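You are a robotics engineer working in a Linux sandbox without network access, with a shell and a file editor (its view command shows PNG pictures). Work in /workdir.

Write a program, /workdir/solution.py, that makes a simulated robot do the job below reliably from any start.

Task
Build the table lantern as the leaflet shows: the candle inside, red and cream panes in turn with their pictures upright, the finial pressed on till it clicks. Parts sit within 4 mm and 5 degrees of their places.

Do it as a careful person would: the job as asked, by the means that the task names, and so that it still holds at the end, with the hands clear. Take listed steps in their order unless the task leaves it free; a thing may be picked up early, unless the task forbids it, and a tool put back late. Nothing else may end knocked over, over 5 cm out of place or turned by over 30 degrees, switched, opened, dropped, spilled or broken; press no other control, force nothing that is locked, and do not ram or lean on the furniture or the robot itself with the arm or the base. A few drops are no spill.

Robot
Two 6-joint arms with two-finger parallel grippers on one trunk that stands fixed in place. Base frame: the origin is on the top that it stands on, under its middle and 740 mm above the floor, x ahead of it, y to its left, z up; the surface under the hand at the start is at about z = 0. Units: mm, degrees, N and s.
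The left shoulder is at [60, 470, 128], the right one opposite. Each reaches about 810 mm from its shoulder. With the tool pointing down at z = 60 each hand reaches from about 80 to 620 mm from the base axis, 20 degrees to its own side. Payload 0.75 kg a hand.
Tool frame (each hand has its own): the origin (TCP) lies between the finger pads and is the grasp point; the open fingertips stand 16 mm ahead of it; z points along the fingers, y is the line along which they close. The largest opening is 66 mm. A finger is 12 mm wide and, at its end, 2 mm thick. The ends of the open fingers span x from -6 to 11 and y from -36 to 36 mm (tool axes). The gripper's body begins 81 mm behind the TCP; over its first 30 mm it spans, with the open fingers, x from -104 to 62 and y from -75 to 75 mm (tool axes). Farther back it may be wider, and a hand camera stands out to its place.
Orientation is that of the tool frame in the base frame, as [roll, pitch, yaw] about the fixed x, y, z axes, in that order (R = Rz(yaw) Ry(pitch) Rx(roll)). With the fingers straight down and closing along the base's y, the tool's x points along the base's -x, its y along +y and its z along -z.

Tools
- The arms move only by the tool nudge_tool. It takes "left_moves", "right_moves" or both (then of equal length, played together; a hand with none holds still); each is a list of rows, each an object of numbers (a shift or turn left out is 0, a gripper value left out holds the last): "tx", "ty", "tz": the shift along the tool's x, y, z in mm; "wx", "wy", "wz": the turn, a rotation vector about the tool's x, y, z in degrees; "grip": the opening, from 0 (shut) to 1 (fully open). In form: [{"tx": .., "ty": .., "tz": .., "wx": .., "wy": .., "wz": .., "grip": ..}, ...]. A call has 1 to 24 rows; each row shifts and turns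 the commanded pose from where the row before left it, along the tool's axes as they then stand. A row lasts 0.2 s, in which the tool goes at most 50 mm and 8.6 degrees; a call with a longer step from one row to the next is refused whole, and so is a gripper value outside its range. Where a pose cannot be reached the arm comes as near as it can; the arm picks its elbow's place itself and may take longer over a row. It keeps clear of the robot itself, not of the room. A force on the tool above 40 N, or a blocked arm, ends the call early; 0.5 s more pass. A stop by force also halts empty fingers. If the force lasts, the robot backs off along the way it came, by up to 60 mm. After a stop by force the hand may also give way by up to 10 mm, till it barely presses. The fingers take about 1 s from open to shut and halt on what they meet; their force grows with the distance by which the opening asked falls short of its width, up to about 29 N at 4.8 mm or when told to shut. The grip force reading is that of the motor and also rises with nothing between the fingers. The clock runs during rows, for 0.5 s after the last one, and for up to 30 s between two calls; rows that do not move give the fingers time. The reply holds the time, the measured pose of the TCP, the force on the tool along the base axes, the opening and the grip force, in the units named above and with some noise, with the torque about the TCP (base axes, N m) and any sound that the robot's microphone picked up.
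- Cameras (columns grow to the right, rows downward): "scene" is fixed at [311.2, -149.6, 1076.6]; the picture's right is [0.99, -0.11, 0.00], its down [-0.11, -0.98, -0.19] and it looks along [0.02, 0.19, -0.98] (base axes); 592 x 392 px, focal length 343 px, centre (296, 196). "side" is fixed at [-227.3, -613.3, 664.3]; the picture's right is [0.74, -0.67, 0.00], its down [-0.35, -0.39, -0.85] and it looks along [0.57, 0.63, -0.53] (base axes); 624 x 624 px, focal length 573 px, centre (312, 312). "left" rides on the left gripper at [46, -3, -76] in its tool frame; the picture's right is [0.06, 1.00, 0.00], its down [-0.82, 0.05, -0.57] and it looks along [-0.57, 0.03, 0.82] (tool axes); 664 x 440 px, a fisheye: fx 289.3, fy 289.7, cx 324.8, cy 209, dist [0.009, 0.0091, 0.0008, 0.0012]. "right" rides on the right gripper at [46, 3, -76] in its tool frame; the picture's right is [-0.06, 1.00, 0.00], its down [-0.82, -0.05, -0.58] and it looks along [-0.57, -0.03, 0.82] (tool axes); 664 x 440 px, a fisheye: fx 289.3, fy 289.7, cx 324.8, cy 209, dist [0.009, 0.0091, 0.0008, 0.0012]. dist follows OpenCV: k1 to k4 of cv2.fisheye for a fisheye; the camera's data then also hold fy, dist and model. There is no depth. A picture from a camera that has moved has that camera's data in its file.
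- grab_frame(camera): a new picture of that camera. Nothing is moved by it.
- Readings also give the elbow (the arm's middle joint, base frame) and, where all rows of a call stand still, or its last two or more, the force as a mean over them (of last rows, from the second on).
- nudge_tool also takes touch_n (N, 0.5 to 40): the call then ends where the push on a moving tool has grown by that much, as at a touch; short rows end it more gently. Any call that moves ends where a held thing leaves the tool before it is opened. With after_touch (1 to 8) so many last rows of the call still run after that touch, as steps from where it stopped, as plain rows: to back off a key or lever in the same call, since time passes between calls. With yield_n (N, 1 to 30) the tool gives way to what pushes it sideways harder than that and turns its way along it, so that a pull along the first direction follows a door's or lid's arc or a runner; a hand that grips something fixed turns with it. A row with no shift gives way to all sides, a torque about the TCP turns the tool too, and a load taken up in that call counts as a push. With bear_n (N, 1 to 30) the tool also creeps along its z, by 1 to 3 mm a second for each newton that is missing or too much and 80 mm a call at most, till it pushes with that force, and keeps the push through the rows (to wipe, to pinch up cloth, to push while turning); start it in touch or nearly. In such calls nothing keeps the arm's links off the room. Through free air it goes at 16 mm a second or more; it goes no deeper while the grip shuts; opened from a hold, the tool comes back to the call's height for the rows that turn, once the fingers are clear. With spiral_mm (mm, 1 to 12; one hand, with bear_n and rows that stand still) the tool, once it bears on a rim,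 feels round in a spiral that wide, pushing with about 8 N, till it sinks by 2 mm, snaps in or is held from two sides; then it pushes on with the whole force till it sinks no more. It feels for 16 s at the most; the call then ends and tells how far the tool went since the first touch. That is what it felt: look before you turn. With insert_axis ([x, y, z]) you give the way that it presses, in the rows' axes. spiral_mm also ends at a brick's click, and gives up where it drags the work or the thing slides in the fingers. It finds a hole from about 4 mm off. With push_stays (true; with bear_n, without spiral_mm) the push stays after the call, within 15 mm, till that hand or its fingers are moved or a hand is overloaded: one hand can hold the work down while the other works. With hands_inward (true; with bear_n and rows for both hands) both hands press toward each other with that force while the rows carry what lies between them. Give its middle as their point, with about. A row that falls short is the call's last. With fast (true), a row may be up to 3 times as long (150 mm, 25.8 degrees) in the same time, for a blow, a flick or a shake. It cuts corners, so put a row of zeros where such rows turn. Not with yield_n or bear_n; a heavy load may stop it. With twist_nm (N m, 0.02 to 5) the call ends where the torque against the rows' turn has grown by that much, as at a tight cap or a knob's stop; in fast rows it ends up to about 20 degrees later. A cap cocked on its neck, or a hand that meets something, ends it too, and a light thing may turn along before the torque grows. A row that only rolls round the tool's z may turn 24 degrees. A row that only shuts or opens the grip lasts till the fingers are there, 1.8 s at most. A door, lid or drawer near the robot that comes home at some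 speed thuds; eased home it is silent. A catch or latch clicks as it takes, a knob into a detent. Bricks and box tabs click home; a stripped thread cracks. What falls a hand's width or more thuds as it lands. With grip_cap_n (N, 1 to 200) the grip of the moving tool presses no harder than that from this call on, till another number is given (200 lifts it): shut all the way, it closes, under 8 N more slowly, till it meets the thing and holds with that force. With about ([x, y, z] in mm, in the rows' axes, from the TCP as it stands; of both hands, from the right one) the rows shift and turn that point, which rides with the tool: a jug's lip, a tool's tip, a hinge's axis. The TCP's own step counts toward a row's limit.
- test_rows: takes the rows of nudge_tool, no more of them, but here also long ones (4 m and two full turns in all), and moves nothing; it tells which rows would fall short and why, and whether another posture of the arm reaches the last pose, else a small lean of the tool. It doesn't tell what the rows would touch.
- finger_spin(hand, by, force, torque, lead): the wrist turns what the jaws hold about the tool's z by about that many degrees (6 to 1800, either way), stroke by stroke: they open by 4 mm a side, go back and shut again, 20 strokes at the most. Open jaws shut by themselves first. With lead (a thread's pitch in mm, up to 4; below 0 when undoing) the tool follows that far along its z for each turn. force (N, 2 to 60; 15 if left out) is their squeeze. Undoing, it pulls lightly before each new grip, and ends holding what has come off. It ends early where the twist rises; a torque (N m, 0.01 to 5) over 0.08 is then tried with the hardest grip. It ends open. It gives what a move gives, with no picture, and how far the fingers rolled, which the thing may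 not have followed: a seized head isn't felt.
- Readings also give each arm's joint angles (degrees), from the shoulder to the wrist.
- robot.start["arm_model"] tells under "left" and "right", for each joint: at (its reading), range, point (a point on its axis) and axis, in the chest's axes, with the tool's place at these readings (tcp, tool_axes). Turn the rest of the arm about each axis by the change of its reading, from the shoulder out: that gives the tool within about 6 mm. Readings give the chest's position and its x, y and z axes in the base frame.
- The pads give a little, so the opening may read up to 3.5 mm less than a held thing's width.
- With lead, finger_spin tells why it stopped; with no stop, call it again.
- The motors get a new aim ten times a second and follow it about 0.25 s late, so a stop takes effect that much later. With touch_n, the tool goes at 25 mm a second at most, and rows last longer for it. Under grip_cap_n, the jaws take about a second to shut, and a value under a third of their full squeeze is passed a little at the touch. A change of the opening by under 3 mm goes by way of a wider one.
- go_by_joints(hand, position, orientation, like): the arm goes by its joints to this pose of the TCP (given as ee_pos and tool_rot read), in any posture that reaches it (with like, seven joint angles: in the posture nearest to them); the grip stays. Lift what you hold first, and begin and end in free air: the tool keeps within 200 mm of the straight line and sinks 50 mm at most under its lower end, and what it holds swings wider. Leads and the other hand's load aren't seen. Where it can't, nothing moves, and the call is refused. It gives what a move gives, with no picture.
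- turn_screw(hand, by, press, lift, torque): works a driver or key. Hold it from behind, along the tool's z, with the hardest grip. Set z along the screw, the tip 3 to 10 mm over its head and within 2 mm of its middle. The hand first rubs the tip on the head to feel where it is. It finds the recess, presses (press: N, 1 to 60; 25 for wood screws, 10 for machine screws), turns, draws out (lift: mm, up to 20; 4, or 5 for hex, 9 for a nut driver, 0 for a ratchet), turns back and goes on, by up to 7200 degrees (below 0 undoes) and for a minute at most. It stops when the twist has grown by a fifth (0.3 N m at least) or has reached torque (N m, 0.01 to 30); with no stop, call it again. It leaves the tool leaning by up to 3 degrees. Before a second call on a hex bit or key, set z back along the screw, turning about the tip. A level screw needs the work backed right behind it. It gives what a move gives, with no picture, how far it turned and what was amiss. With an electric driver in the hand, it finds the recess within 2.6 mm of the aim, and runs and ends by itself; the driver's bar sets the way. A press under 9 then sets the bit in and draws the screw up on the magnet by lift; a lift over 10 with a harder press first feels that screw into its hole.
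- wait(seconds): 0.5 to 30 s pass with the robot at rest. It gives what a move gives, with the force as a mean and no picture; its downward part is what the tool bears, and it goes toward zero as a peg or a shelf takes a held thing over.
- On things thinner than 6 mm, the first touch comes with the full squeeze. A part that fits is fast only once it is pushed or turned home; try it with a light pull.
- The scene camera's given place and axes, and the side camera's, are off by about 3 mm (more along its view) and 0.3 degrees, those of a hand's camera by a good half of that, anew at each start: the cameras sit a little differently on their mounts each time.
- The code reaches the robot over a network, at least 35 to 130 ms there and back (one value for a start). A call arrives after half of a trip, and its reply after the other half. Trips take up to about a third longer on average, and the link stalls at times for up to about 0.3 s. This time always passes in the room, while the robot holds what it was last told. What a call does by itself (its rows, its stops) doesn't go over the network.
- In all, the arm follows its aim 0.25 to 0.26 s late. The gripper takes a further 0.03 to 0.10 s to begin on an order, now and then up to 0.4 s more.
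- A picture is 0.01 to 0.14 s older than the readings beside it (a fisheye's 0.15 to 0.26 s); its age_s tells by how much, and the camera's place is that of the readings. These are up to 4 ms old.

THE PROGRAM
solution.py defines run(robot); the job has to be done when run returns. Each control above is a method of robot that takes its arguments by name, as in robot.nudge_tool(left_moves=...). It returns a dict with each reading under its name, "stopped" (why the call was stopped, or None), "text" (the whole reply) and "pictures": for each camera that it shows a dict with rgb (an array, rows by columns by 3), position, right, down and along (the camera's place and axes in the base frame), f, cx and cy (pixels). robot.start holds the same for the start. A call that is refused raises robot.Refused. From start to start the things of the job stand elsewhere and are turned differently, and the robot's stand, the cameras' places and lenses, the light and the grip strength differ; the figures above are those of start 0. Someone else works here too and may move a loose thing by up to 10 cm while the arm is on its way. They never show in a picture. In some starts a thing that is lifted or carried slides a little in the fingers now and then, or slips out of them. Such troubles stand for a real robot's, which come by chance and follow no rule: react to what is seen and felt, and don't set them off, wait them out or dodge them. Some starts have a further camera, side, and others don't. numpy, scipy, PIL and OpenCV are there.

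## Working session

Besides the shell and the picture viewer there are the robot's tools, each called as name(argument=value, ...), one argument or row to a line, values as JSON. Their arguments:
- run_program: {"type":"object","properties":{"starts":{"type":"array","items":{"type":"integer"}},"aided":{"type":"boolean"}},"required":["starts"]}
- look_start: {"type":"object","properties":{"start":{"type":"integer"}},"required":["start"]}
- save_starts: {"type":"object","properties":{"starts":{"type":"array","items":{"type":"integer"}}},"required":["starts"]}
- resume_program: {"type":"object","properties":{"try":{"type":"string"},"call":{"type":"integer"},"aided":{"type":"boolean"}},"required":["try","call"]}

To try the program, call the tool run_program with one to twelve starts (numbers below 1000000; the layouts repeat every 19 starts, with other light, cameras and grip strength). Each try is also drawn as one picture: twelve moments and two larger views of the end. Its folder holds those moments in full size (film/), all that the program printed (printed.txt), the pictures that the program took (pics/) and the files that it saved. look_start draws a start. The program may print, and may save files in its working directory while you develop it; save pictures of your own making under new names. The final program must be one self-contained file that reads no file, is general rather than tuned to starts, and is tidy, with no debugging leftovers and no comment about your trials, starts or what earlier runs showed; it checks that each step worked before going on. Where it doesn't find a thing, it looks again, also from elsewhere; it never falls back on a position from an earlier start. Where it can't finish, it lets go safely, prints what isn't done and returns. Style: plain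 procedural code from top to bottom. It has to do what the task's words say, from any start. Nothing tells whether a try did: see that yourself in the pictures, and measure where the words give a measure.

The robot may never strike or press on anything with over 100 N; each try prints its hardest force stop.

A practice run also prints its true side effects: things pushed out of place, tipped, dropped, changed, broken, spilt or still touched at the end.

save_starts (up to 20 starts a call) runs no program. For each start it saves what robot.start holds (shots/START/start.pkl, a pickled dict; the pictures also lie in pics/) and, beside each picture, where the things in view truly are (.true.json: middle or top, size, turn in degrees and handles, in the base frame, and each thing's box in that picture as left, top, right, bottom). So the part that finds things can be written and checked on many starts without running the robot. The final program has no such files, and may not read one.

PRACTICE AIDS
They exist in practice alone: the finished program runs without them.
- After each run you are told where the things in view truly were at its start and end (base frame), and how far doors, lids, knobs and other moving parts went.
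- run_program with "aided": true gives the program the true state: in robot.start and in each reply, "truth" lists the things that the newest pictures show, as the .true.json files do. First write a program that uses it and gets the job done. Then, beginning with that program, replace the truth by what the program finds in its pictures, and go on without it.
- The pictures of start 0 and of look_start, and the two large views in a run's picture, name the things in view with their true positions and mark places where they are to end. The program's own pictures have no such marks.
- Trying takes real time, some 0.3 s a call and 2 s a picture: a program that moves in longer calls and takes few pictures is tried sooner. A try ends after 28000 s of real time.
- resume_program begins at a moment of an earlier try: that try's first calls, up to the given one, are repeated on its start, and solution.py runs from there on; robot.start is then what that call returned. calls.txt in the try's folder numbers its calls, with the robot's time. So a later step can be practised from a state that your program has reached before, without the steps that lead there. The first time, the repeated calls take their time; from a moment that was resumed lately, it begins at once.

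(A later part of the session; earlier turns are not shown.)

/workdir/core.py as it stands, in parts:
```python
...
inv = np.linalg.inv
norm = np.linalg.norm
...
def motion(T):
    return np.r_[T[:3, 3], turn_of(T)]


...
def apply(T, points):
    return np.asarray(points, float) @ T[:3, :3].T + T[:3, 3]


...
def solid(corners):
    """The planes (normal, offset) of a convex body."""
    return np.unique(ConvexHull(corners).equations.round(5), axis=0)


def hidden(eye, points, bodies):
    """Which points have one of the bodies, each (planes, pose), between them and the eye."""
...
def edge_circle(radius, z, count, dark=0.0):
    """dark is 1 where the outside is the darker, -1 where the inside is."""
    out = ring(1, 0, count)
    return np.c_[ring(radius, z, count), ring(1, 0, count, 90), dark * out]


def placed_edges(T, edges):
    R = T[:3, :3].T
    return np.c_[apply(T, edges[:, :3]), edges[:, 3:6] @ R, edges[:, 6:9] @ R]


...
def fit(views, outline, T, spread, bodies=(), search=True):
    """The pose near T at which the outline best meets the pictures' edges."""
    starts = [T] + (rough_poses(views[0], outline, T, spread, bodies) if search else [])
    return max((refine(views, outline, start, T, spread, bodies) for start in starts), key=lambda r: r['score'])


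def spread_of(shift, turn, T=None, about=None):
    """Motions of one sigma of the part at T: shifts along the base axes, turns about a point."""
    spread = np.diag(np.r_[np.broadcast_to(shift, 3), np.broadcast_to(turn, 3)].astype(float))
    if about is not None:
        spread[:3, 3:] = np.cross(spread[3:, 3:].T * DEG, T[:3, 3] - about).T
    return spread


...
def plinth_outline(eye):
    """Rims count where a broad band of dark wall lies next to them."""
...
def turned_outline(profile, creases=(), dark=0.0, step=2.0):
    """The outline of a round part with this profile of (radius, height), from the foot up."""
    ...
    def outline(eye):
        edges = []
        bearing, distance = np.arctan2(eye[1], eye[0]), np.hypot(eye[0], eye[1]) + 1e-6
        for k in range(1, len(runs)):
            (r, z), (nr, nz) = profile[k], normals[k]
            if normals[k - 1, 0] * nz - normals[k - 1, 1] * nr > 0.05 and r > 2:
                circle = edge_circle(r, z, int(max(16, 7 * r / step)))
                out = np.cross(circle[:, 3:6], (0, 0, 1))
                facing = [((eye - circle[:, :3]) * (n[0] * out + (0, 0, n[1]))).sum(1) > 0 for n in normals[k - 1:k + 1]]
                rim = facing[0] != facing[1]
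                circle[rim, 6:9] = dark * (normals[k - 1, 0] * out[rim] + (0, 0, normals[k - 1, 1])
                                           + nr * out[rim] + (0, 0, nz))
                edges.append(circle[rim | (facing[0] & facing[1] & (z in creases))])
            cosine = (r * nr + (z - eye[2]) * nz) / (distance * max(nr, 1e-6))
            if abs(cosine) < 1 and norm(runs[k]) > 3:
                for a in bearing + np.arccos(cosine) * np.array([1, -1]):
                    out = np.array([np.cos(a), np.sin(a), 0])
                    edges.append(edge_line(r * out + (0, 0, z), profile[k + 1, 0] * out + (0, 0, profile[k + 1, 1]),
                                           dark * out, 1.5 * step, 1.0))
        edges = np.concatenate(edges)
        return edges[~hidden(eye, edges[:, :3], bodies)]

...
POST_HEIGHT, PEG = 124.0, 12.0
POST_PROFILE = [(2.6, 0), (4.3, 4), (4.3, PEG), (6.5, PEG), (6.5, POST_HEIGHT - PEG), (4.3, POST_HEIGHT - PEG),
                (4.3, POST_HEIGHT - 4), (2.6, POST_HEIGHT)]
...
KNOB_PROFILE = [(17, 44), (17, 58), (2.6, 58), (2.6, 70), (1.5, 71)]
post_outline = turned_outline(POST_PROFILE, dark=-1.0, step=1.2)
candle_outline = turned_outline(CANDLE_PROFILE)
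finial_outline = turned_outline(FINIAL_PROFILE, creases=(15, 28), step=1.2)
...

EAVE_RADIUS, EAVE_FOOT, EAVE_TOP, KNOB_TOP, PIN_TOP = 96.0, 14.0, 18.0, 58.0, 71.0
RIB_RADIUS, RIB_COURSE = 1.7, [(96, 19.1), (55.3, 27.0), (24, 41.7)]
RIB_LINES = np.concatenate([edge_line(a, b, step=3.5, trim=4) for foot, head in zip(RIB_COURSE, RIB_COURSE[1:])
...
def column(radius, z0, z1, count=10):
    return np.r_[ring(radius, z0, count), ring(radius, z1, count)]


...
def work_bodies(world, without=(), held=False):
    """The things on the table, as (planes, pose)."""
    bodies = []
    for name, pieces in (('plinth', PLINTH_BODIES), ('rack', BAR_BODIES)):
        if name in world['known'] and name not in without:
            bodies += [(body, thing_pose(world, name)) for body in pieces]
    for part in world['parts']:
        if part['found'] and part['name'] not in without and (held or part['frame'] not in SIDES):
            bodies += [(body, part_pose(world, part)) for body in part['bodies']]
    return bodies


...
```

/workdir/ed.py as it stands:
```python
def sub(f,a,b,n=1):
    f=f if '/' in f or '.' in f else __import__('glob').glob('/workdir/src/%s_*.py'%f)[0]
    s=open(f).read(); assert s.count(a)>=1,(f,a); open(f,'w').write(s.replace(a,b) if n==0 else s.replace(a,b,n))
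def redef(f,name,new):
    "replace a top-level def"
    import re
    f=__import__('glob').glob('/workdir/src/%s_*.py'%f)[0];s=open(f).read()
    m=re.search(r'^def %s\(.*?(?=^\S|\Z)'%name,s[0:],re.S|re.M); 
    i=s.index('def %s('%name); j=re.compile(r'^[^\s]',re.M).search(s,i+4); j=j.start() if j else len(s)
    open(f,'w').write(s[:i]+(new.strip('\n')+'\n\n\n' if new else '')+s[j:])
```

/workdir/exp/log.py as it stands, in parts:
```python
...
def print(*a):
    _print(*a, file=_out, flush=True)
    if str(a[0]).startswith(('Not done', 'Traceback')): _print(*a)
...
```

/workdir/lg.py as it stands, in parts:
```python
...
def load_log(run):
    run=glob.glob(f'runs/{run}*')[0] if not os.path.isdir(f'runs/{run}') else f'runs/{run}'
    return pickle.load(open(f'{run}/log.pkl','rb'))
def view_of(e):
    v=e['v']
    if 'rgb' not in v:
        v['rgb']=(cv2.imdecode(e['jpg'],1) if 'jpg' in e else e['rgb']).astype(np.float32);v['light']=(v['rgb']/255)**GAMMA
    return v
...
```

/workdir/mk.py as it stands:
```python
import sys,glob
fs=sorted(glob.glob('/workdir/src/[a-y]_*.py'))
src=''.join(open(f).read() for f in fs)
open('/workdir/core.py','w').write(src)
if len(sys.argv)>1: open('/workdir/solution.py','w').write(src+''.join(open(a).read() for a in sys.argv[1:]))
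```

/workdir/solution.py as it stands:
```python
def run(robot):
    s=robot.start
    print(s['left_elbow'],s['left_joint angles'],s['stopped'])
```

```bash
cd /workdir && cat > f2.py <<'EOF'
from ed import *
sub('d','''post_outline = turned_outline(POST_PROFILE, dark=-1.0, step=1.2)
''','''POST_BANDS = np.concatenate([edge_circle(6.5, z, count) + np.r_[np.zeros(8), -1] for z, count in ((26.5, 38), (99.5, 20))])
plain_post_outline = turned_outline(POST_PROFILE, dark=-1.0, step=1.2)
''')
sub('d','''
EAVE_RADIUS, EAVE_FOOT''','''

def post_outline(eye):
    facing = ((eye - POST_BANDS[:, :3])[:, :2] * POST_BANDS[:, :2]).sum(1) > 0.3 * 6.5 * norm(eye[:2])
    return np.r_[plain_post_outline(eye), POST_BANDS[facing]]


EAVE_RADIUS, EAVE_FOOT''')
sub('h','''        if part['found'] and part['name'] not in without''','''        if part['found'] and part['name'] not in without''')
EOF
python3 f2.py; python3 mk.py; cat > t7.py <<'EOF'
from lg import *
L=load_log('014_start14')
def hand_spread(view,T,size,spin=0.01):
    tool=view['tool'];R=tool[:3,:3]
    S=spread_of(size*np.array([0.6,0.4,1.5]),size*np.array([0.4,1.0,0.01]),inv(tool)@T,np.array([0,0,14.]))
    return np.r_[R@S[:3],R@S[3:]]
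grasped=None
for i,e in enumerate(L):
    fs=[f for f in e['fits'] if f['name']=='post']
    if len(fs)<2 or i>100: continue
    v=view_of(e);v=dict(v,T=fs[0]['cam'],blocks=fs[0]['blocks']);v['tool']=fs[0]['cam']@inv(inv(e['v']['tool'])@e['v']['T'])
    g=inv(v['tool'])@fs[1]['T0']
    if grasped is None or np.abs(g-grasped).max()>0.3: grasped=g;at=g;print('new')
    out=[]
    for a,size in((at,1),(grasped,4)):
        r=fit([v],post_outline,v['tool']@a,hand_spread(v,v['tool']@a,size),fs[0]['bodies'])
        out.append(r)
    print(i,*['%.2f %.2f %3d %s |'%(r['share'],r['score'],r['count'],motion(inv(grasped)@inv(v['tool'])@r['T'])[:5]) for r in out])
    b=out[1] if out[1]['score']>out[0]['score']+0.06 or at is grasped else out[0]
    at=inv(v['tool'])@b['T']
EOF
python3 t7.py
```

```text
new
63 0.69 0.54 170 [ 1.45  0.26  0.19  0.16 -0.68] | 0.68 0.54 170 [ 1.51  0.27  0.05  0.17 -0.62] |
64 0.81 0.67 126 [ 1.86  0.28  0.06  0.21 -0.77] | 0.80 0.67 126 [ 1.9   0.3   0.01  0.21 -0.75] |
65 0.79 0.67 123 [ 1.54  0.28  0.38  0.21 -0.77] | 0.82 0.68 122 [ 1.6   0.26  0.92  0.21 -1.15] |
66 0.80 0.70 105 [ 1.43  0.19  0.43  0.16 -0.79] | 0.81 0.70 106 [ 3.2   0.35  0.99  0.25 -1.97] |
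new
70 0.70 0.50 169 [ 1.09 -0.04 -0.55  0.59 -0.19] | 0.72 0.56 169 [ 1.13  0.16 -1.02  0.73  0.13] |
71 0.41 0.35 168 [ 0.83  0.3  -0.56  0.9   0.16] | 0.69 0.60 137 [-13.71  -1.24  -0.06   0.16   6.44] |
74 0.67 0.53 174 [-9.17 -0.39  0.11  0.54  4.36] | 0.69 0.56 173 [-8.41 -0.3  -1.54  0.6   3.85] |
75 0.70 0.59 111 [-9.27 -0.37  0.42  0.56  4.35] | 0.70 0.58 111 [-9.23 -0.38  0.56  0.54  4.24] |
76 0.51 0.35 108 [-9.98 -0.32  2.07  0.48  4.73] | 0.71 0.51 102 [ 0.18 -0.91  9.5   0.25  0.01] |
77 0.57 0.41 104 [-0.56 -0.1   9.53  0.7   0.44] | 0.55 0.40 124 [-14.15  -5.24  -2.56  -0.08   6.12] |
78 0.66 0.48  98 [-1.4   0.18  9.85  0.85  0.62] | 0.72 0.51 102 [-13.33  -0.74  10.01   0.36   6.87] |
79 0.85 0.68  98 [-4.7   0.19  9.9   0.89  2.09] | 0.71 0.61  94 [-11.01  -0.03   1.69   0.76   5.44] |
80 0.61 0.41 108 [-3.8   0.16 10.1   0.83  1.68] | 0.53 0.41 128 [-11.93  -5.03   2.43  -0.42   3.52] |
81 0.66 0.51 101 [-5.87 -0.84 10.04  0.34  2.66] | 0.64 0.44 107 [-7.01 -0.42 -2.24  0.82 -0.19] |
82 0.75 0.65 104 [-6.12 -1.52  9.95 -0.05  2.75] | 0.66 0.58 109 [-4.91 -1.8  -8.24 -0.23  2.02] |
83 0.76 0.60  98 [-5.77 -1.49  9.96 -0.06  2.71] | 0.75 0.59  99 [-3.64 -1.63  9.81 -0.14  1.76] |
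84 0.58 0.40 105 [-5.77 -0.88 10.28  0.28  2.78] | 0.60 0.37 112 [ 0.68 -1.75 -2.74 -0.62  1.15] |
85 0.50 0.36  70 [-6.41 -0.49  9.84  0.5   3.03] | 0.53 0.34 108 [-3.1   0.17 -1.28  0.5   2.94] |
86 0.67 0.55 101 [-7.56 -0.74 10.21  0.37  3.6 ] | 0.65 0.53  91 [-13.85  -0.85  -8.63   0.07   7.47] |
87 0.61 0.43 105 [-8.34  0.36  9.9   0.93  4.11] | 0.60 0.40 104 [-1.71 -0.34 -3.06  0.14  2.42] |
88 0.78 0.62  98 [-9.36 -0.96 10.2   0.28  4.48] | 0.65 0.53  92 [-7.22 -1.26 -7.06  0.04  2.95] |
89 0.45 0.36 106 [-10.17  -0.28  10.35   0.61   4.89] | 0.46 0.27 113 [-0.91 -1.05 -2.78 -0.33  2.24] |
90 0.62 0.50 104 [-12.55  -1.14  10.89   0.14   6.01] | 0.64 0.51 105 [-14.11  -1.1   11.2    0.17   6.59] |
91 0.78 0.66  87 [-13.72  -1.53  11.02  -0.03   6.63] | 0.78 0.64  88 [-13.67  -1.53  11.15  -0.04   6.41] |
new
95 0.62 0.47 167 [-0.8   0.53 -0.08  0.12  0.7 ] | 0.70 0.54 171 [-0.16  0.64 -2.82  0.24  2.22] |
100 0.71 0.54 171 [-0.09  0.97 -2.57  0.29  2.1 ] | 0.68 0.55 168 [-0.54  0.79 -0.07  0.07  0.59] |
```

```bash
cd /workdir && python3 lg.py 014_start14 7 3.3 70n:290,10,360,240 71n:290,10,360,240 74n:290,10,360,240 75n:290,10,360,240 76n:290,10,360,240 95n:290,10,360,240 100n:290,10,360,240
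```

```text
(no output)
```

View /workdir/v/a.png

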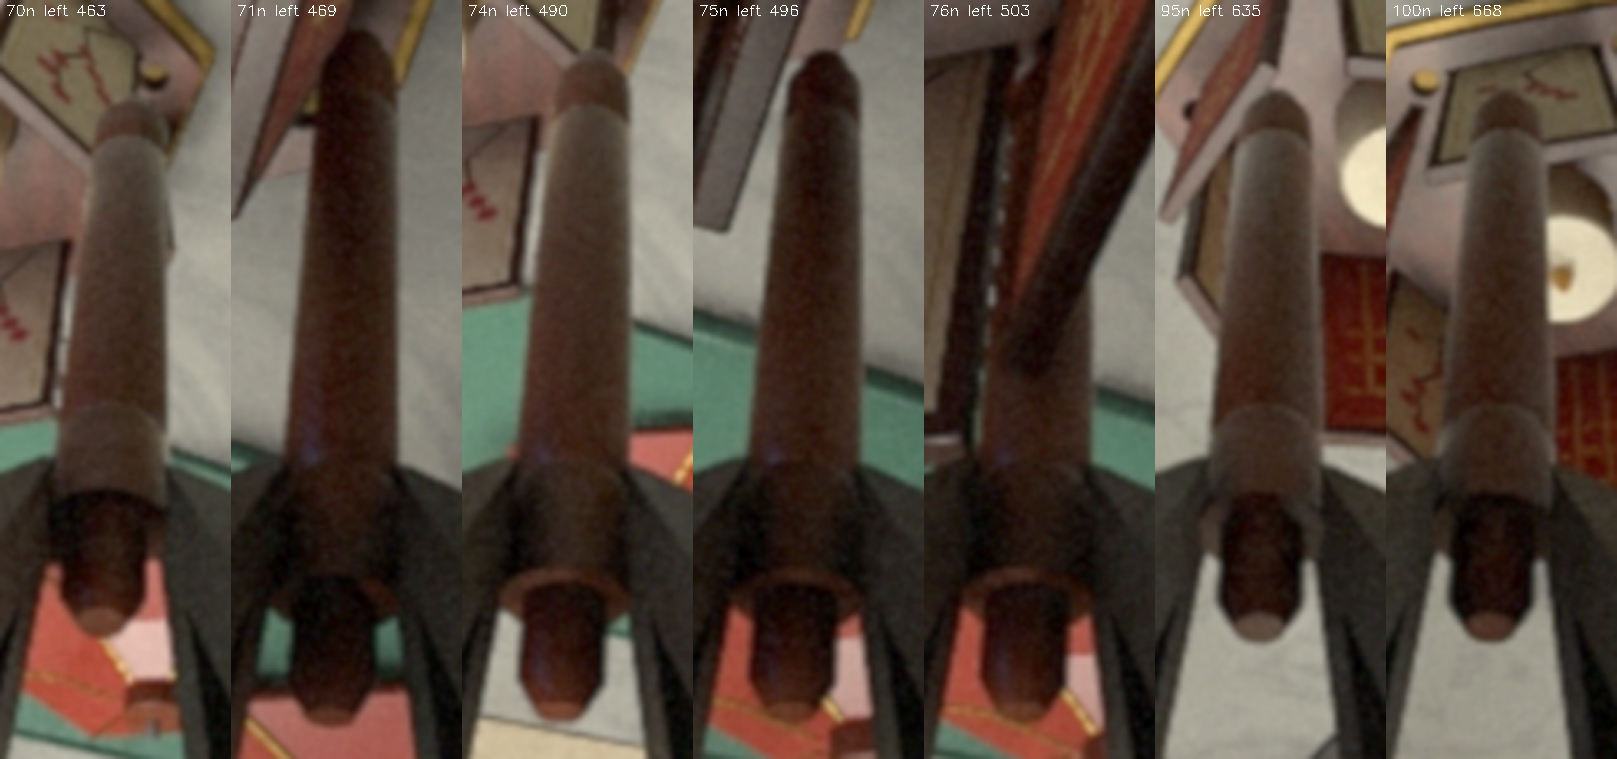

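```bash
cd /workdir && cat > f3.py <<'EOF'
from ed import *
sub('d',"dark * out, 1.5 * step, 1.0))","dark * out, max(1.5 * step, norm(runs[k]) / 16), 1.0))")
sub('d',"plain_post_outline = turned_outline(POST_PROFILE, dark=-1.0, step=1.2)","plain_post_outline = turned_outline(POST_PROFILE, creases=(POST_HEIGHT,), dark=-1.0, step=1.0)")
sub('d',"((26.5, 38), (99.5, 20))","((26.5, 30), (99.5, 30))")
EOF
python3 f3.py; python3 mk.py; sed -i 's/np.array(\[0.6,0.4,1.5\])/np.array([0.4,0.3,1.5])/' t7.py; python3 t7.py
```

```text
new
63 0.80 0.59 123 [ 1.21  0.25  0.46  0.18 -0.63] | 0.78 0.59 123 [ 1.17  0.26  0.67  0.21 -0.75] |
64 0.84 0.61  91 [ 1.47  0.23  0.72  0.19 -0.9 ] | 0.82 0.61  91 [ 1.48  0.22  0.6   0.18 -0.81] |
65 0.68 0.53 102 [ 1.36  0.27  0.85  0.21 -0.86] | 0.71 0.56 100 [-2.41 -0.06  0.48  0.05  1.16] |
66 0.72 0.56  87 [ 1.23  0.16  0.77  0.15 -0.78] | 0.72 0.56  87 [ 1.25  0.14  0.67  0.14 -0.73] |
new
70 0.69 0.46 123 [ 0.94 -0.2  -0.09  0.48 -0.32] | 0.74 0.56 123 [ 0.92 -0.06 -0.09  0.64 -0.29] |
71 0.30 0.23 123 [ 0.46  0.19  0.49  0.84 -0.16] | 0.59 0.43  98 [-16.83  -1.64   9.03  -0.14   8.48] |
74 0.72 0.51 126 [-13.12  -0.75  10.14   0.35   6.47] | 0.79 0.54 126 [-12.89  -0.63   9.79   0.41   6.72] |
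75 0.81 0.64  80 [-13.47  -0.92  10.45   0.27   6.68] | 0.80 0.60  80 [-13.36  -0.92  10.61   0.26   6.46] |
76 0.68 0.48  91 [-13.48  -0.18  10.3    0.63   6.73] | 0.65 0.44  91 [-13.65  -0.01  10.68   0.72   6.44] |
77 0.62 0.42  91 [-15.79   0.54  10.61   1.03   8.01] | 0.56 0.32 109 [-20.75  -4.27  12.07  -1.36   9.65] |
78 0.71 0.53  78 [-15.32  -0.3   10.44   0.61   7.78] | 0.68 0.49  79 [-13.16  -0.71  10.67   0.4    6.15] |
79 0.84 0.65  67 [-14.8   -0.53  10.32   0.48   7.52] | 0.77 0.60  71 [-9.1  -0.23 10.61  0.65  3.76] |
80 0.57 0.37  94 [-20.25   0.38  11.19   0.93  10.47] | 0.39 0.27 113 [-14.64  -5.02  11.82  -1.7    5.99] |
81 0.70 0.50  84 [-20.4    0.    10.99   0.78  10.59] | 0.71 0.52  82 [-12.26  -0.56  10.65   0.49   5.67] |
82 0.65 0.50  89 [-20.02  -0.55  10.86   0.42  10.3 ] | 0.70 0.51  88 [-12.88  -1.15  10.53   0.12   6.21] |
83 0.74 0.52  86 [-21.85  -0.57  11.45   0.41  11.22] | 0.62 0.44  87 [-4.27 -1.62 10.92 -0.1   1.11] |
84 0.62 0.49  91 [-20.38  -0.14  11.52   0.67  10.37] | 0.57 0.40  88 [-5.75 -0.98 11.4   0.25  1.68] |
85 0.52 0.37  94 [-20.93   0.85  11.78   1.21  10.65] | 0.47 0.27 117 [-19.34  -4.89  12.52  -1.69   8.89] |
86 0.78 0.53  87 [-24.54   0.4   12.11   0.97  12.68] | 0.74 0.47  88 [-24.79   0.46  12.95   1.    11.77] |
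87 0.53 0.37  91 [-24.92   1.13  12.17   1.34  12.91] | 0.65 0.41  93 [-8.6   0.41 10.62  0.95  3.61] |
88 0.67 0.49  81 [-25.46   0.15  12.25   0.87  13.2 ] | 0.73 0.48  81 [-17.86  -0.46  11.65   0.55   8.49] |
89 0.55 0.43  87 [-27.04   0.18  12.47   0.86  14.06] | 0.55 0.38  91 [-21.81   0.46  12.51   0.99   9.88] |
90 0.67 0.48  75 [-30.8   -0.1   13.66   0.7   16.05] | 0.61 0.46  85 [-13.43  -1.13  11.58   0.2    5.77] |
91 0.85 0.63  73 [-26.93  -0.43  13.03   0.53  13.91] | 0.67 0.50  75 [-11.43  -1.66  11.46  -0.08   4.76] |
new
95 0.74 0.56 122 [-1.15  0.55  0.62  0.07  0.51] | 0.78 0.58 122 [-1.48  0.54  1.55  0.04  0.03] |
100 0.83 0.59 122 [-0.99  0.76  1.59  0.13 -0.25] | 0.84 0.60 122 [-0.98  0.79  1.48  0.15 -0.17] |
```

```bash
cd /workdir && cat > t8.py <<'EOF'
from lg import *
L=load_log(sys.argv[1])
FAT={'pane':[solid([(s*x,t*y,z) for s in(1,-1) for t in(1,-1) for x,y,z in((2.6,24.8,16),(6.5,25.8,114))])],'post':[solid(column(7.5,12,125))],'candle':[solid(column(19.5,0,57,16))]}
def mk(parts,mode):
    cover=[(b,at) for k,at in parts for b in (FAT[k] if mode else KINDS[k]['bodies'])]
    def outline(eye):
        e=plinth_outline(eye);e=[e[~hidden(eye,e[:,:3],cover)]]
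        for i,(k,at) in enumerate(parts):
            if mode==0 and len(parts)>6 or mode==2 and k=='post' or mode==3 and k!='candle':
                m=KINDS[k]['outline'](apply(inv(at),eye))
                if mode==2: m=m[m[:,2]>60][::2]
                if mode==0: m=m[::3]
                if mode==3: m=m[(m[:,2]<45)&(m[:,2]>15)][::2]
                m=placed_edges(at,m)
                e.append(m[~hidden(eye,m[:,:3],[c for c in cover if c[1] is not at]+[(PLINTH_BODIES[0],np.eye(4))])])
        return np.concatenate(e)
    return outline
seen={}
for i,e in enumerate(L):
    fs=[f for f in e['fits'] if f['name']=='plinth']
    th=e['truth'] or []
    if not fs: continue
    f=fs[0];P=f['T0']
    for t in th:
        for k,seats in(('pane',PANE_SEATS),('post',POST_SEATS),('candle',[CANDLE_SEAT])):
            for j,s in enumerate(seats):
                if k in t['name'] and norm((P@s)[:2,3]-t['centre'][:2])<8 and abs(t['foot_top_z'][0]-s[2,3])<2: seen[k,j]=(k,s)
    if len(seen)<int(sys.argv[2]) or 78<i<90: continue
    v=view_of(e);v=dict(v,T=f['cam'],blocks=f['blocks'])
    rs=[fit([v],mk(list(seen.values()),m),P,f['spread'],f['bodies']) for m in(0,1,2,3)]
    print(i,len(seen),*['%.2f %3d %s |'%(r['share'],r['count'],gap(r['T'],P)[[0,1,5]].round(1)) for r in rs])
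EOF
python3 t8.py 014_start14 4
```

```text
38 4 0.96 246 [ 0.3 -0.1  0.1] | 0.97 215 [ 0.3 -0.1  0.1] | 0.97 215 [ 0.3 -0.1  0.1] | 0.89 313 [ 0.4 -0.1 -0.1] |
41 4 0.98  84 [-0.1 -0.3 -0. ] | 0.99  80 [-0.1 -0.3 -0. ] | 0.99  80 [-0.1 -0.3 -0. ] | 0.92 114 [-0.  -0.4 -0. ] |
42 4 0.98  45 [-0.1  0.   0.1] | 0.98  42 [-0.2  0.   0.1] | 0.98  42 [-0.2  0.   0.1] | 0.83  78 [-0.2  0.1  0.1] |
43 4 0.92  63 [ 0.2  0.1 -0. ] | 0.93  59 [ 0.2  0.1 -0. ] | 0.93  59 [ 0.2  0.1 -0. ] | 0.82  96 [0.1 0.2 0. ] |
44 4 0.79  84 [-0.  0. -0.] | 0.83  72 [-0.1  0.1 -0. ] | 0.83  72 [-0.1  0.1 -0. ] | 0.73 113 [-0.2  0.2  0. ] |
45 5 1.00  44 [0.1 0.1 0.1] | 1.00  34 [0.1 0.1 0.1] | 1.00  34 [0.1 0.1 0.1] | 0.77 102 [0.1 0.1 0. ] |
48 5 0.93  61 [ 0.1 -0.4 -0.1] | 1.00  46 [ 0.1 -0.4 -0.1] | 1.00  46 [ 0.1 -0.4 -0.1] | 0.85  80 [-0.1 -0.3 -0.2] |
49 5 0.97  65 [-0.7  0.4 -0.1] | 0.97  61 [-0.6  0.4 -0.1] | 0.97  61 [-0.6  0.4 -0.1] | 0.88  96 [-0.6  0.5 -0. ] |
50 5 0.94  62 [-0.4  0.2 -0. ] | 0.93  58 [-0.4  0.2 -0. ] | 0.93  58 [-0.4  0.2 -0. ] | 0.83  96 [-0.4  0.2 -0.1] |
51 5 0.98  64 [-0.3  0.2 -0.1] | 0.98  60 [-0.3  0.2 -0.1] | 0.98  60 [-0.3  0.2 -0.1] | 0.92  96 [-0.3  0.3 -0.1] |
52 5 0.69  84 [-0.3  0.4 -0.1] | 0.66  80 [-0.3  0.4 -0.1] | 0.66  80 [-0.3  0.4 -0.1] | 0.66 119 [-0.2  0.5 -0.1] |
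53 6 1.00  45 [-0.3  0.   0. ] | 1.00  35 [-0.3  0.   0. ] | 1.00  35 [-0.3  0.   0. ] | 0.74 104 [-0.1  0.1 -0.1] |
56 6 0.61  57 [ 0.6 -0.5  0. ] | 0.85  33 [ 0.6 -0.5  0. ] | 0.85  33 [ 0.6 -0.5  0. ] | 0.79  67 [ 0.3 -0.5 -0.1] |
57 6 0.82 112 [0.2 0.1 0.7] | 0.92  89 [0.3 0.1 0.8] | 0.92  89 [0.3 0.1 0.8] | 0.80 121 [0.3 0.1 0.8] |
58 6 0.80 106 [ 0.4 -0.1  0.3] | 0.90  87 [ 0.3 -0.1  0.3] | 0.90  87 [ 0.3 -0.1  0.3] | 0.79 121 [ 0.3 -0.1  0.3] |
59 6 0.73 107 [0.5 0.  0.1] | 0.80  90 [0.4 0.  0.1] | 0.80  90 [0.4 0.  0.1] | 0.71 126 [ 0.4 -0.   0. ] |
60 7 0.72 490 [ 0.8 -0.1  0.1] | 0.90 122 [ 0.8 -0.5  0.3] | 0.90 122 [ 0.8 -0.5  0.3] | 0.81 249 [ 0.7 -0.5  0.2] |
63 7 0.61 423 [-0.8  0.3  0.1] | 0.94  67 [-0.4 -0.1  0. ] | 0.94  67 [-0.4 -0.1  0. ] | 0.62 165 [-0.6  0.   0.1] |
64 7 0.73 194 [-0.6 -0.   0.3] | 0.96  26 [-0.   0.1  0. ] | 0.96  26 [-0.   0.1  0. ] | 0.70  94 [-0.1 -0.   0.2] |
65 7 0.63 220 [-0.4 -0.   0.2] | 1.00  29 [-0.1  0.1  0. ] | 1.00  29 [-0.1  0.1  0. ] | 0.65 100 [-0.2 -0.1  0.2] |
66 7 0.60 241 [-0.2  0.1  0.2] | 0.70  47 [ 0.   0.2 -0. ] | 0.70  47 [ 0.   0.2 -0. ] | 0.54 120 [-0.1  0.   0.1] |
67 8 0.67 238 [0.2 0.1 0.3] | 1.00  22 [-0.9 -2.8  2.9] | 0.94  54 [0.5 0.3 0. ] | 0.74  94 [ 0.  -0.4  0.7] |
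70 8 0.68 510 [-0.2 -0.2  0.4] | 0.98  93 [ 0.  -0.2  0.3] | 0.93 121 [ 0.  -0.1  0.2] | 0.69 233 [-0.2 -0.3  0.3] |
71 8 0.66 290 [0.3 0.1 0. ] | 1.00  43 [-0.1  0.   0.2] | 0.97  75 [0.1 0.  0.1] | 0.67 119 [-0.2 -0.   0.1] |
73 8 0.64 545 [-3.2  5.6  0.1] | 0.87  76 [-3.   5.6  0.3] | 0.79 102 [-3.1  5.6  0.2] | 0.69 266 [-3.   5.5  0.4] |
74 8 0.70 389 [ 0.6  0.9 -0.1] | 0.93  68 [0.6 0.4 0.1] | 0.90  97 [0.6 0.5 0. ] | 0.65 171 [ 0.5  0.7 -0. ] |
75 8 0.60 231 [-0.6  1.1 -0. ] | 0.79  24 [-0.7  1.  -0. ] | 0.87  54 [-0.5  1.1 -0.2] | 0.56  91 [-0.8  0.8 -0. ] |
76 8 0.61 297 [0.  0.8 0. ] | 0.98  53 [-0.1  0.5  0.1] | 0.94  69 [-0.1  0.8  0.1] | 0.65 142 [-0.1  0.4  0.1] |
77 8 0.56 264 [-0.2  0.6  0.3] | 1.00  42 [-0.1  0.5  0. ] | 0.95  61 [0.  0.8 0. ] | 0.59 118 [-0.1  0.5  0. ] |
78 8 0.57 272 [-0.3  0.6  0.4] | 1.00  45 [-0.2  0.5  0. ] | 0.95  64 [-0.2  0.7  0.1] | 0.60 130 [-0.2  0.5  0.1] |
90 8 0.57 269 [ 0.1  1.  -0. ] | 1.00  42 [-0.2  0.7  0.1] | 0.93  61 [-0.1  0.8  0.1] | 0.68 114 [ 0.   0.9 -0.1] |
91 8 0.58 261 [-0.   1.  -0.1] | 0.98  42 [-0.1  0.9  0.1] | 0.91  47 [-0.   0.9  0. ] | 0.68 123 [-0.1  0.7  0.1] |
92 9 0.59 210 [ 0.2  0.6 -0.1] | 0.00   0 [0. 0. 0.] | 0.82  71 [ 0.2  0.4 -0.2] | 0.72  40 [ 1.7  0.7 -1.3] |
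95 9 0.53 508 [-0.3  0.7  0.3] | 0.98  61 [-0.2  0.5 -0. ] | 0.87 123 [-0.2  0.5 -0.1] | 0.54 183 [-0.2  1.   0.1] |
97 9 0.60 598 [-3.   5.6 -0.1] | 0.92  88 [-2.9  5.7  0. ] | 0.84 148 [-2.9  5.6 -0. ] | 0.67 289 [-3.   5.4 -0. ] |
99 9 0.67 542 [22.  27.9  0.1] | 0.93 104 [22.  27.9  0. ] | 0.83 138 [22.  28.  -0.1] | 0.80 259 [21.8 27.6 -0. ] |
100 9 0.61 433 [-0.8  0.6  0. ] | 0.89  47 [-1.   0.8 -0.1] | 0.84  93 [-0.9  0.8 -0.2] | 0.56 185 [-1.1  0.7 -0.1] |
101 9 0.67 206 [-0.2  0.9 -0.1] | 1.00  15 [-0.2  0.5  0. ] | 0.93  44 [-0.2  0.5 -0. ] | 0.64  74 [-0.6  0.9 -0. ] |
102 9 0.55 242 [ 0.1  0.4 -0.2] | 0.71  14 [-0.3 -0.  -0.1] | 0.79  43 [-0.3 -0.1 -0.1] | 0.50  88 [-0.1  0.9  0. ] |
103 9 0.51 257 [ 0.2  0.5 -0.2] | 0.60  10 [-9.1  8.4 11. ] | 0.73  45 [ 6.7 -0.1 -5.8] | 0.46 110 [-0.4  0.6  0.3] |
104 10 0.63 261 [ 0.3  0.6 -0.1] | 1.00   8 [-2.9  0.6  2.8] | 0.92  71 [0.  0.9 0.2] | 0.52  88 [-0.7  1.   0.8] |
107 10 0.64 610 [0.2 0.2 0.3] | 0.95  82 [0.2 0.3 0.2] | 0.87 179 [ 0.1  0.5 -0.1] | 0.67 233 [0.1 0.2 0.3] |
108 10 0.60 447 [-0.2  1.4  0.3] | 0.74  73 [-0.1  1.6  0.1] | 0.78 106 [-0.1  1.8 -0. ] | 0.60 200 [-0.1  1.5  0.2] |
109 10 0.57 391 [-0.7 -0.1 -0. ] | 0.60  63 [-0.4  0.6  0. ] | 0.67  78 [-0.4  0.8 -0.1] | 0.55 183 [-0.7 -0.   0.1] |
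110 10 0.57 421 [-0.8  0.2 -0.5] | 0.68  80 [-1.2  0.2  0. ] | 0.68  92 [-1.3  0.3 -0.2] | 0.55 230 [-1.  -0.1 -0.3] |
111 10 0.57 410 [-0.4  0.2 -0.1] | 0.58  77 [-0.6  0.2  0. ] | 0.62  89 [-0.7  0.4 -0.2] | 0.51 213 [-0.5  0.  -0. ] |
112 10 0.55 418 [0.1 0.4 0. ] | 0.67  76 [0.3 0.8 0.1] | 0.67  93 [ 0.2  1.  -0.1] | 0.54 206 [-0.1  0.4  0.3] |
113 10 0.53 437 [ 0.   1.4 -0.6] | 0.60  81 [-0.1  1.3  0. ] | 0.64  94 [-0.2  1.6 -0.1] | 0.50 225 [-0.3  1.2 -0. ] |
114 10 0.60 388 [ 0.1  1.4 -0.5] | 0.61  80 [-0.   1.5 -0.1] | 0.62  86 [-0.1  1.5 -0.2] | 0.60 208 [ 0.   1.3 -0.3] |
115 10 0.57 386 [ 0.   1.5 -0.2] | 0.63  70 [-0.   1.5  0.1] | 0.64  80 [-0.1  1.7 -0.1] | 0.51 191 [-0.   1.6 -0. ] |
116 10 0.54 403 [0.1 0.9 0.2] | 0.65  65 [0.1 1.1 0.1] | 0.69  83 [ 0.   1.3 -0.1] | 0.55 190 [0.1 1.1 0. ] |
117 10 0.58 386 [ 0.2  1.  -0. ] | 0.69  64 [0.2 1.7 0.3] | 0.68  79 [0.1 1.9 0.3] | 0.55 180 [0.  1.2 0.1] |
118 10 0.55 406 [ 1.   1.8 -0.1] | 0.56  59 [0.7 1.7 0.1] | 0.68  90 [0.8 2.7 0.1] | 0.52 173 [0.9 2.1 0. ] |
119 10 0.58 362 [ 1.1  1.9 -0.3] | 0.62  53 [0.8 1.7 0.1] | 0.70  79 [0.9 2.3 0. ] | 0.58 156 [ 1.   1.9 -0. ] |
120 10 0.57 372 [1.3 1.5 0.1] | 0.44  43 [1.2 1.4 0.1] | 0.57  76 [ 0.9  1.7 -0. ] | 0.51 138 [1.1 1.4 0.2] |
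121 10 0.51 349 [ 0.4  0.7 -0.1] | 0.41  58 [0.4 0.8 0. ] | 0.54  67 [0.7 2.  0. ] | 0.49 160 [ 0.5  1.1 -0. ] |
122 10 0.55 425 [ 0.2  1.7 -0.2] | 0.58  79 [0.2 1.6 0.1] | 0.62  92 [ 0.1  1.7 -0.1] | 0.50 222 [ 0.2  1.5 -0. ] |
123 10 0.62 353 [ 0.1  1.4 -0.2] | 0.69  64 [ 0.1  1.4 -0. ] | 0.70  66 [ 0.1  1.4 -0.1] | 0.63 185 [ 0.1  1.3 -0. ] |
124 10 0.54 340 [0.3 0.4 0.3] | 0.71  17 [0.8 0.5 0.1] | 0.67  43 [ 0.9  0.6 -0.2] | 0.57  88 [ 0.8  0.7 -0.1] |
125 10 0.53 344 [ 0.7  0.8 -0. ] | 0.61  23 [0.6 0.8 0. ] | 0.71  55 [ 0.9  1.4 -0.2] | 0.52  94 [ 0.6  0.8 -0.1] |
126 10 0.49 347 [0.6 0.4 0.1] | 0.68  19 [1.  1.2 0.1] | 0.71  58 [1.1 2.  0.2] | 0.55  84 [ 1.4  0.1 -1.1] |
127 10 0.64 412 [ 0.7  1.  -0.1] | 1.00  47 [0.6 1.  0.4] | 0.84 141 [ 0.5  1.5 -0.4] | 0.62 144 [0.7 1.2 0.1] |
128 10 0.55 370 [-0.4  0.6  0.2] | 0.00   0 [0. 0. 0.] | 0.53  58 [-0.5  1.6 -0. ] | 0.52  56 [-1.1 -0.1  0.4] |
130 10 0.58 624 [-3.8  4.5 -0.3] | 0.94  88 [-3.7  4.7 -0. ] | 0.86 188 [-3.8  4.5 -0.2] | 0.66 282 [-3.7  4.4 -0.2] |
132 10 0.57 545 [21.3 29.8 -0.1] | 0.90 108 [21.3 29.9  0.1] | 0.83 192 [21.2 29.7 -0.1] | 0.66 281 [21.4 29.8  0.2] |
133 10 0.17 204 [-0.1 -3.1  3.6] | 0.00   0 [0. 0. 0.] | 0.57  61 [-10.8  -4.5 -18.6] | 0.41  49 [ 9.7 34.5  5.9] |
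135 10 0.59 633 [-3.8  4.9 -0.2] | 0.94  86 [-3.8  5.   0.1] | 0.86 185 [-4.   4.7 -0.2] | 0.66 283 [-3.8  4.6 -0.2] |
137 10 0.55 540 [23.8 27.1 -0.1] | 0.87 106 [23.9 27.2  0. ] | 0.79 191 [23.8 27.1 -0.2] | 0.62 274 [23.9 27.3  0.1] |
138 10 0.13 223 [ 2.  -0.6  1.2] | 0.00   0 [0. 0. 0.] | 0.54  61 [ -9.5  -1.1 -18.6] | 0.46  35 [ 9.3 39.3  7.8] |
140 10 0.59 635 [-4.1  5.  -0.2] | 0.93  89 [-4.   5.2  0. ] | 0.87 186 [-4.1  4.9 -0.2] | 0.70 285 [-3.9  4.8 -0.1] |
142 10 0.56 538 [23.9 29.9 -0.1] | 0.87 105 [24.  30.   0.1] | 0.79 185 [23.9 29.8 -0.1] | 0.66 275 [24. 30.  0.] |
143 10 0.17 253 [ 4.1 -3.3  2. ] | 0.68  28 [ 4.6 -2.  -4. ] | 0.38  98 [  4.5 -15.  -14.2] | 0.37  84 [15.  26.4  4.6] |
145 10 0.56 636 [-3.6  5.1 -0.1] | 0.93  87 [-3.6  5.   0. ] | 0.84 181 [-3.8  4.8 -0.2] | 0.66 282 [-3.5  4.8  0.2] |
147 10 0.57 540 [26.4 29.8 -0.2] | 0.83 102 [26.4 30.   0. ] | 0.29 190 [12.5 20.   0.5] | 0.66 267 [26.4 30.  -0.1] |
```

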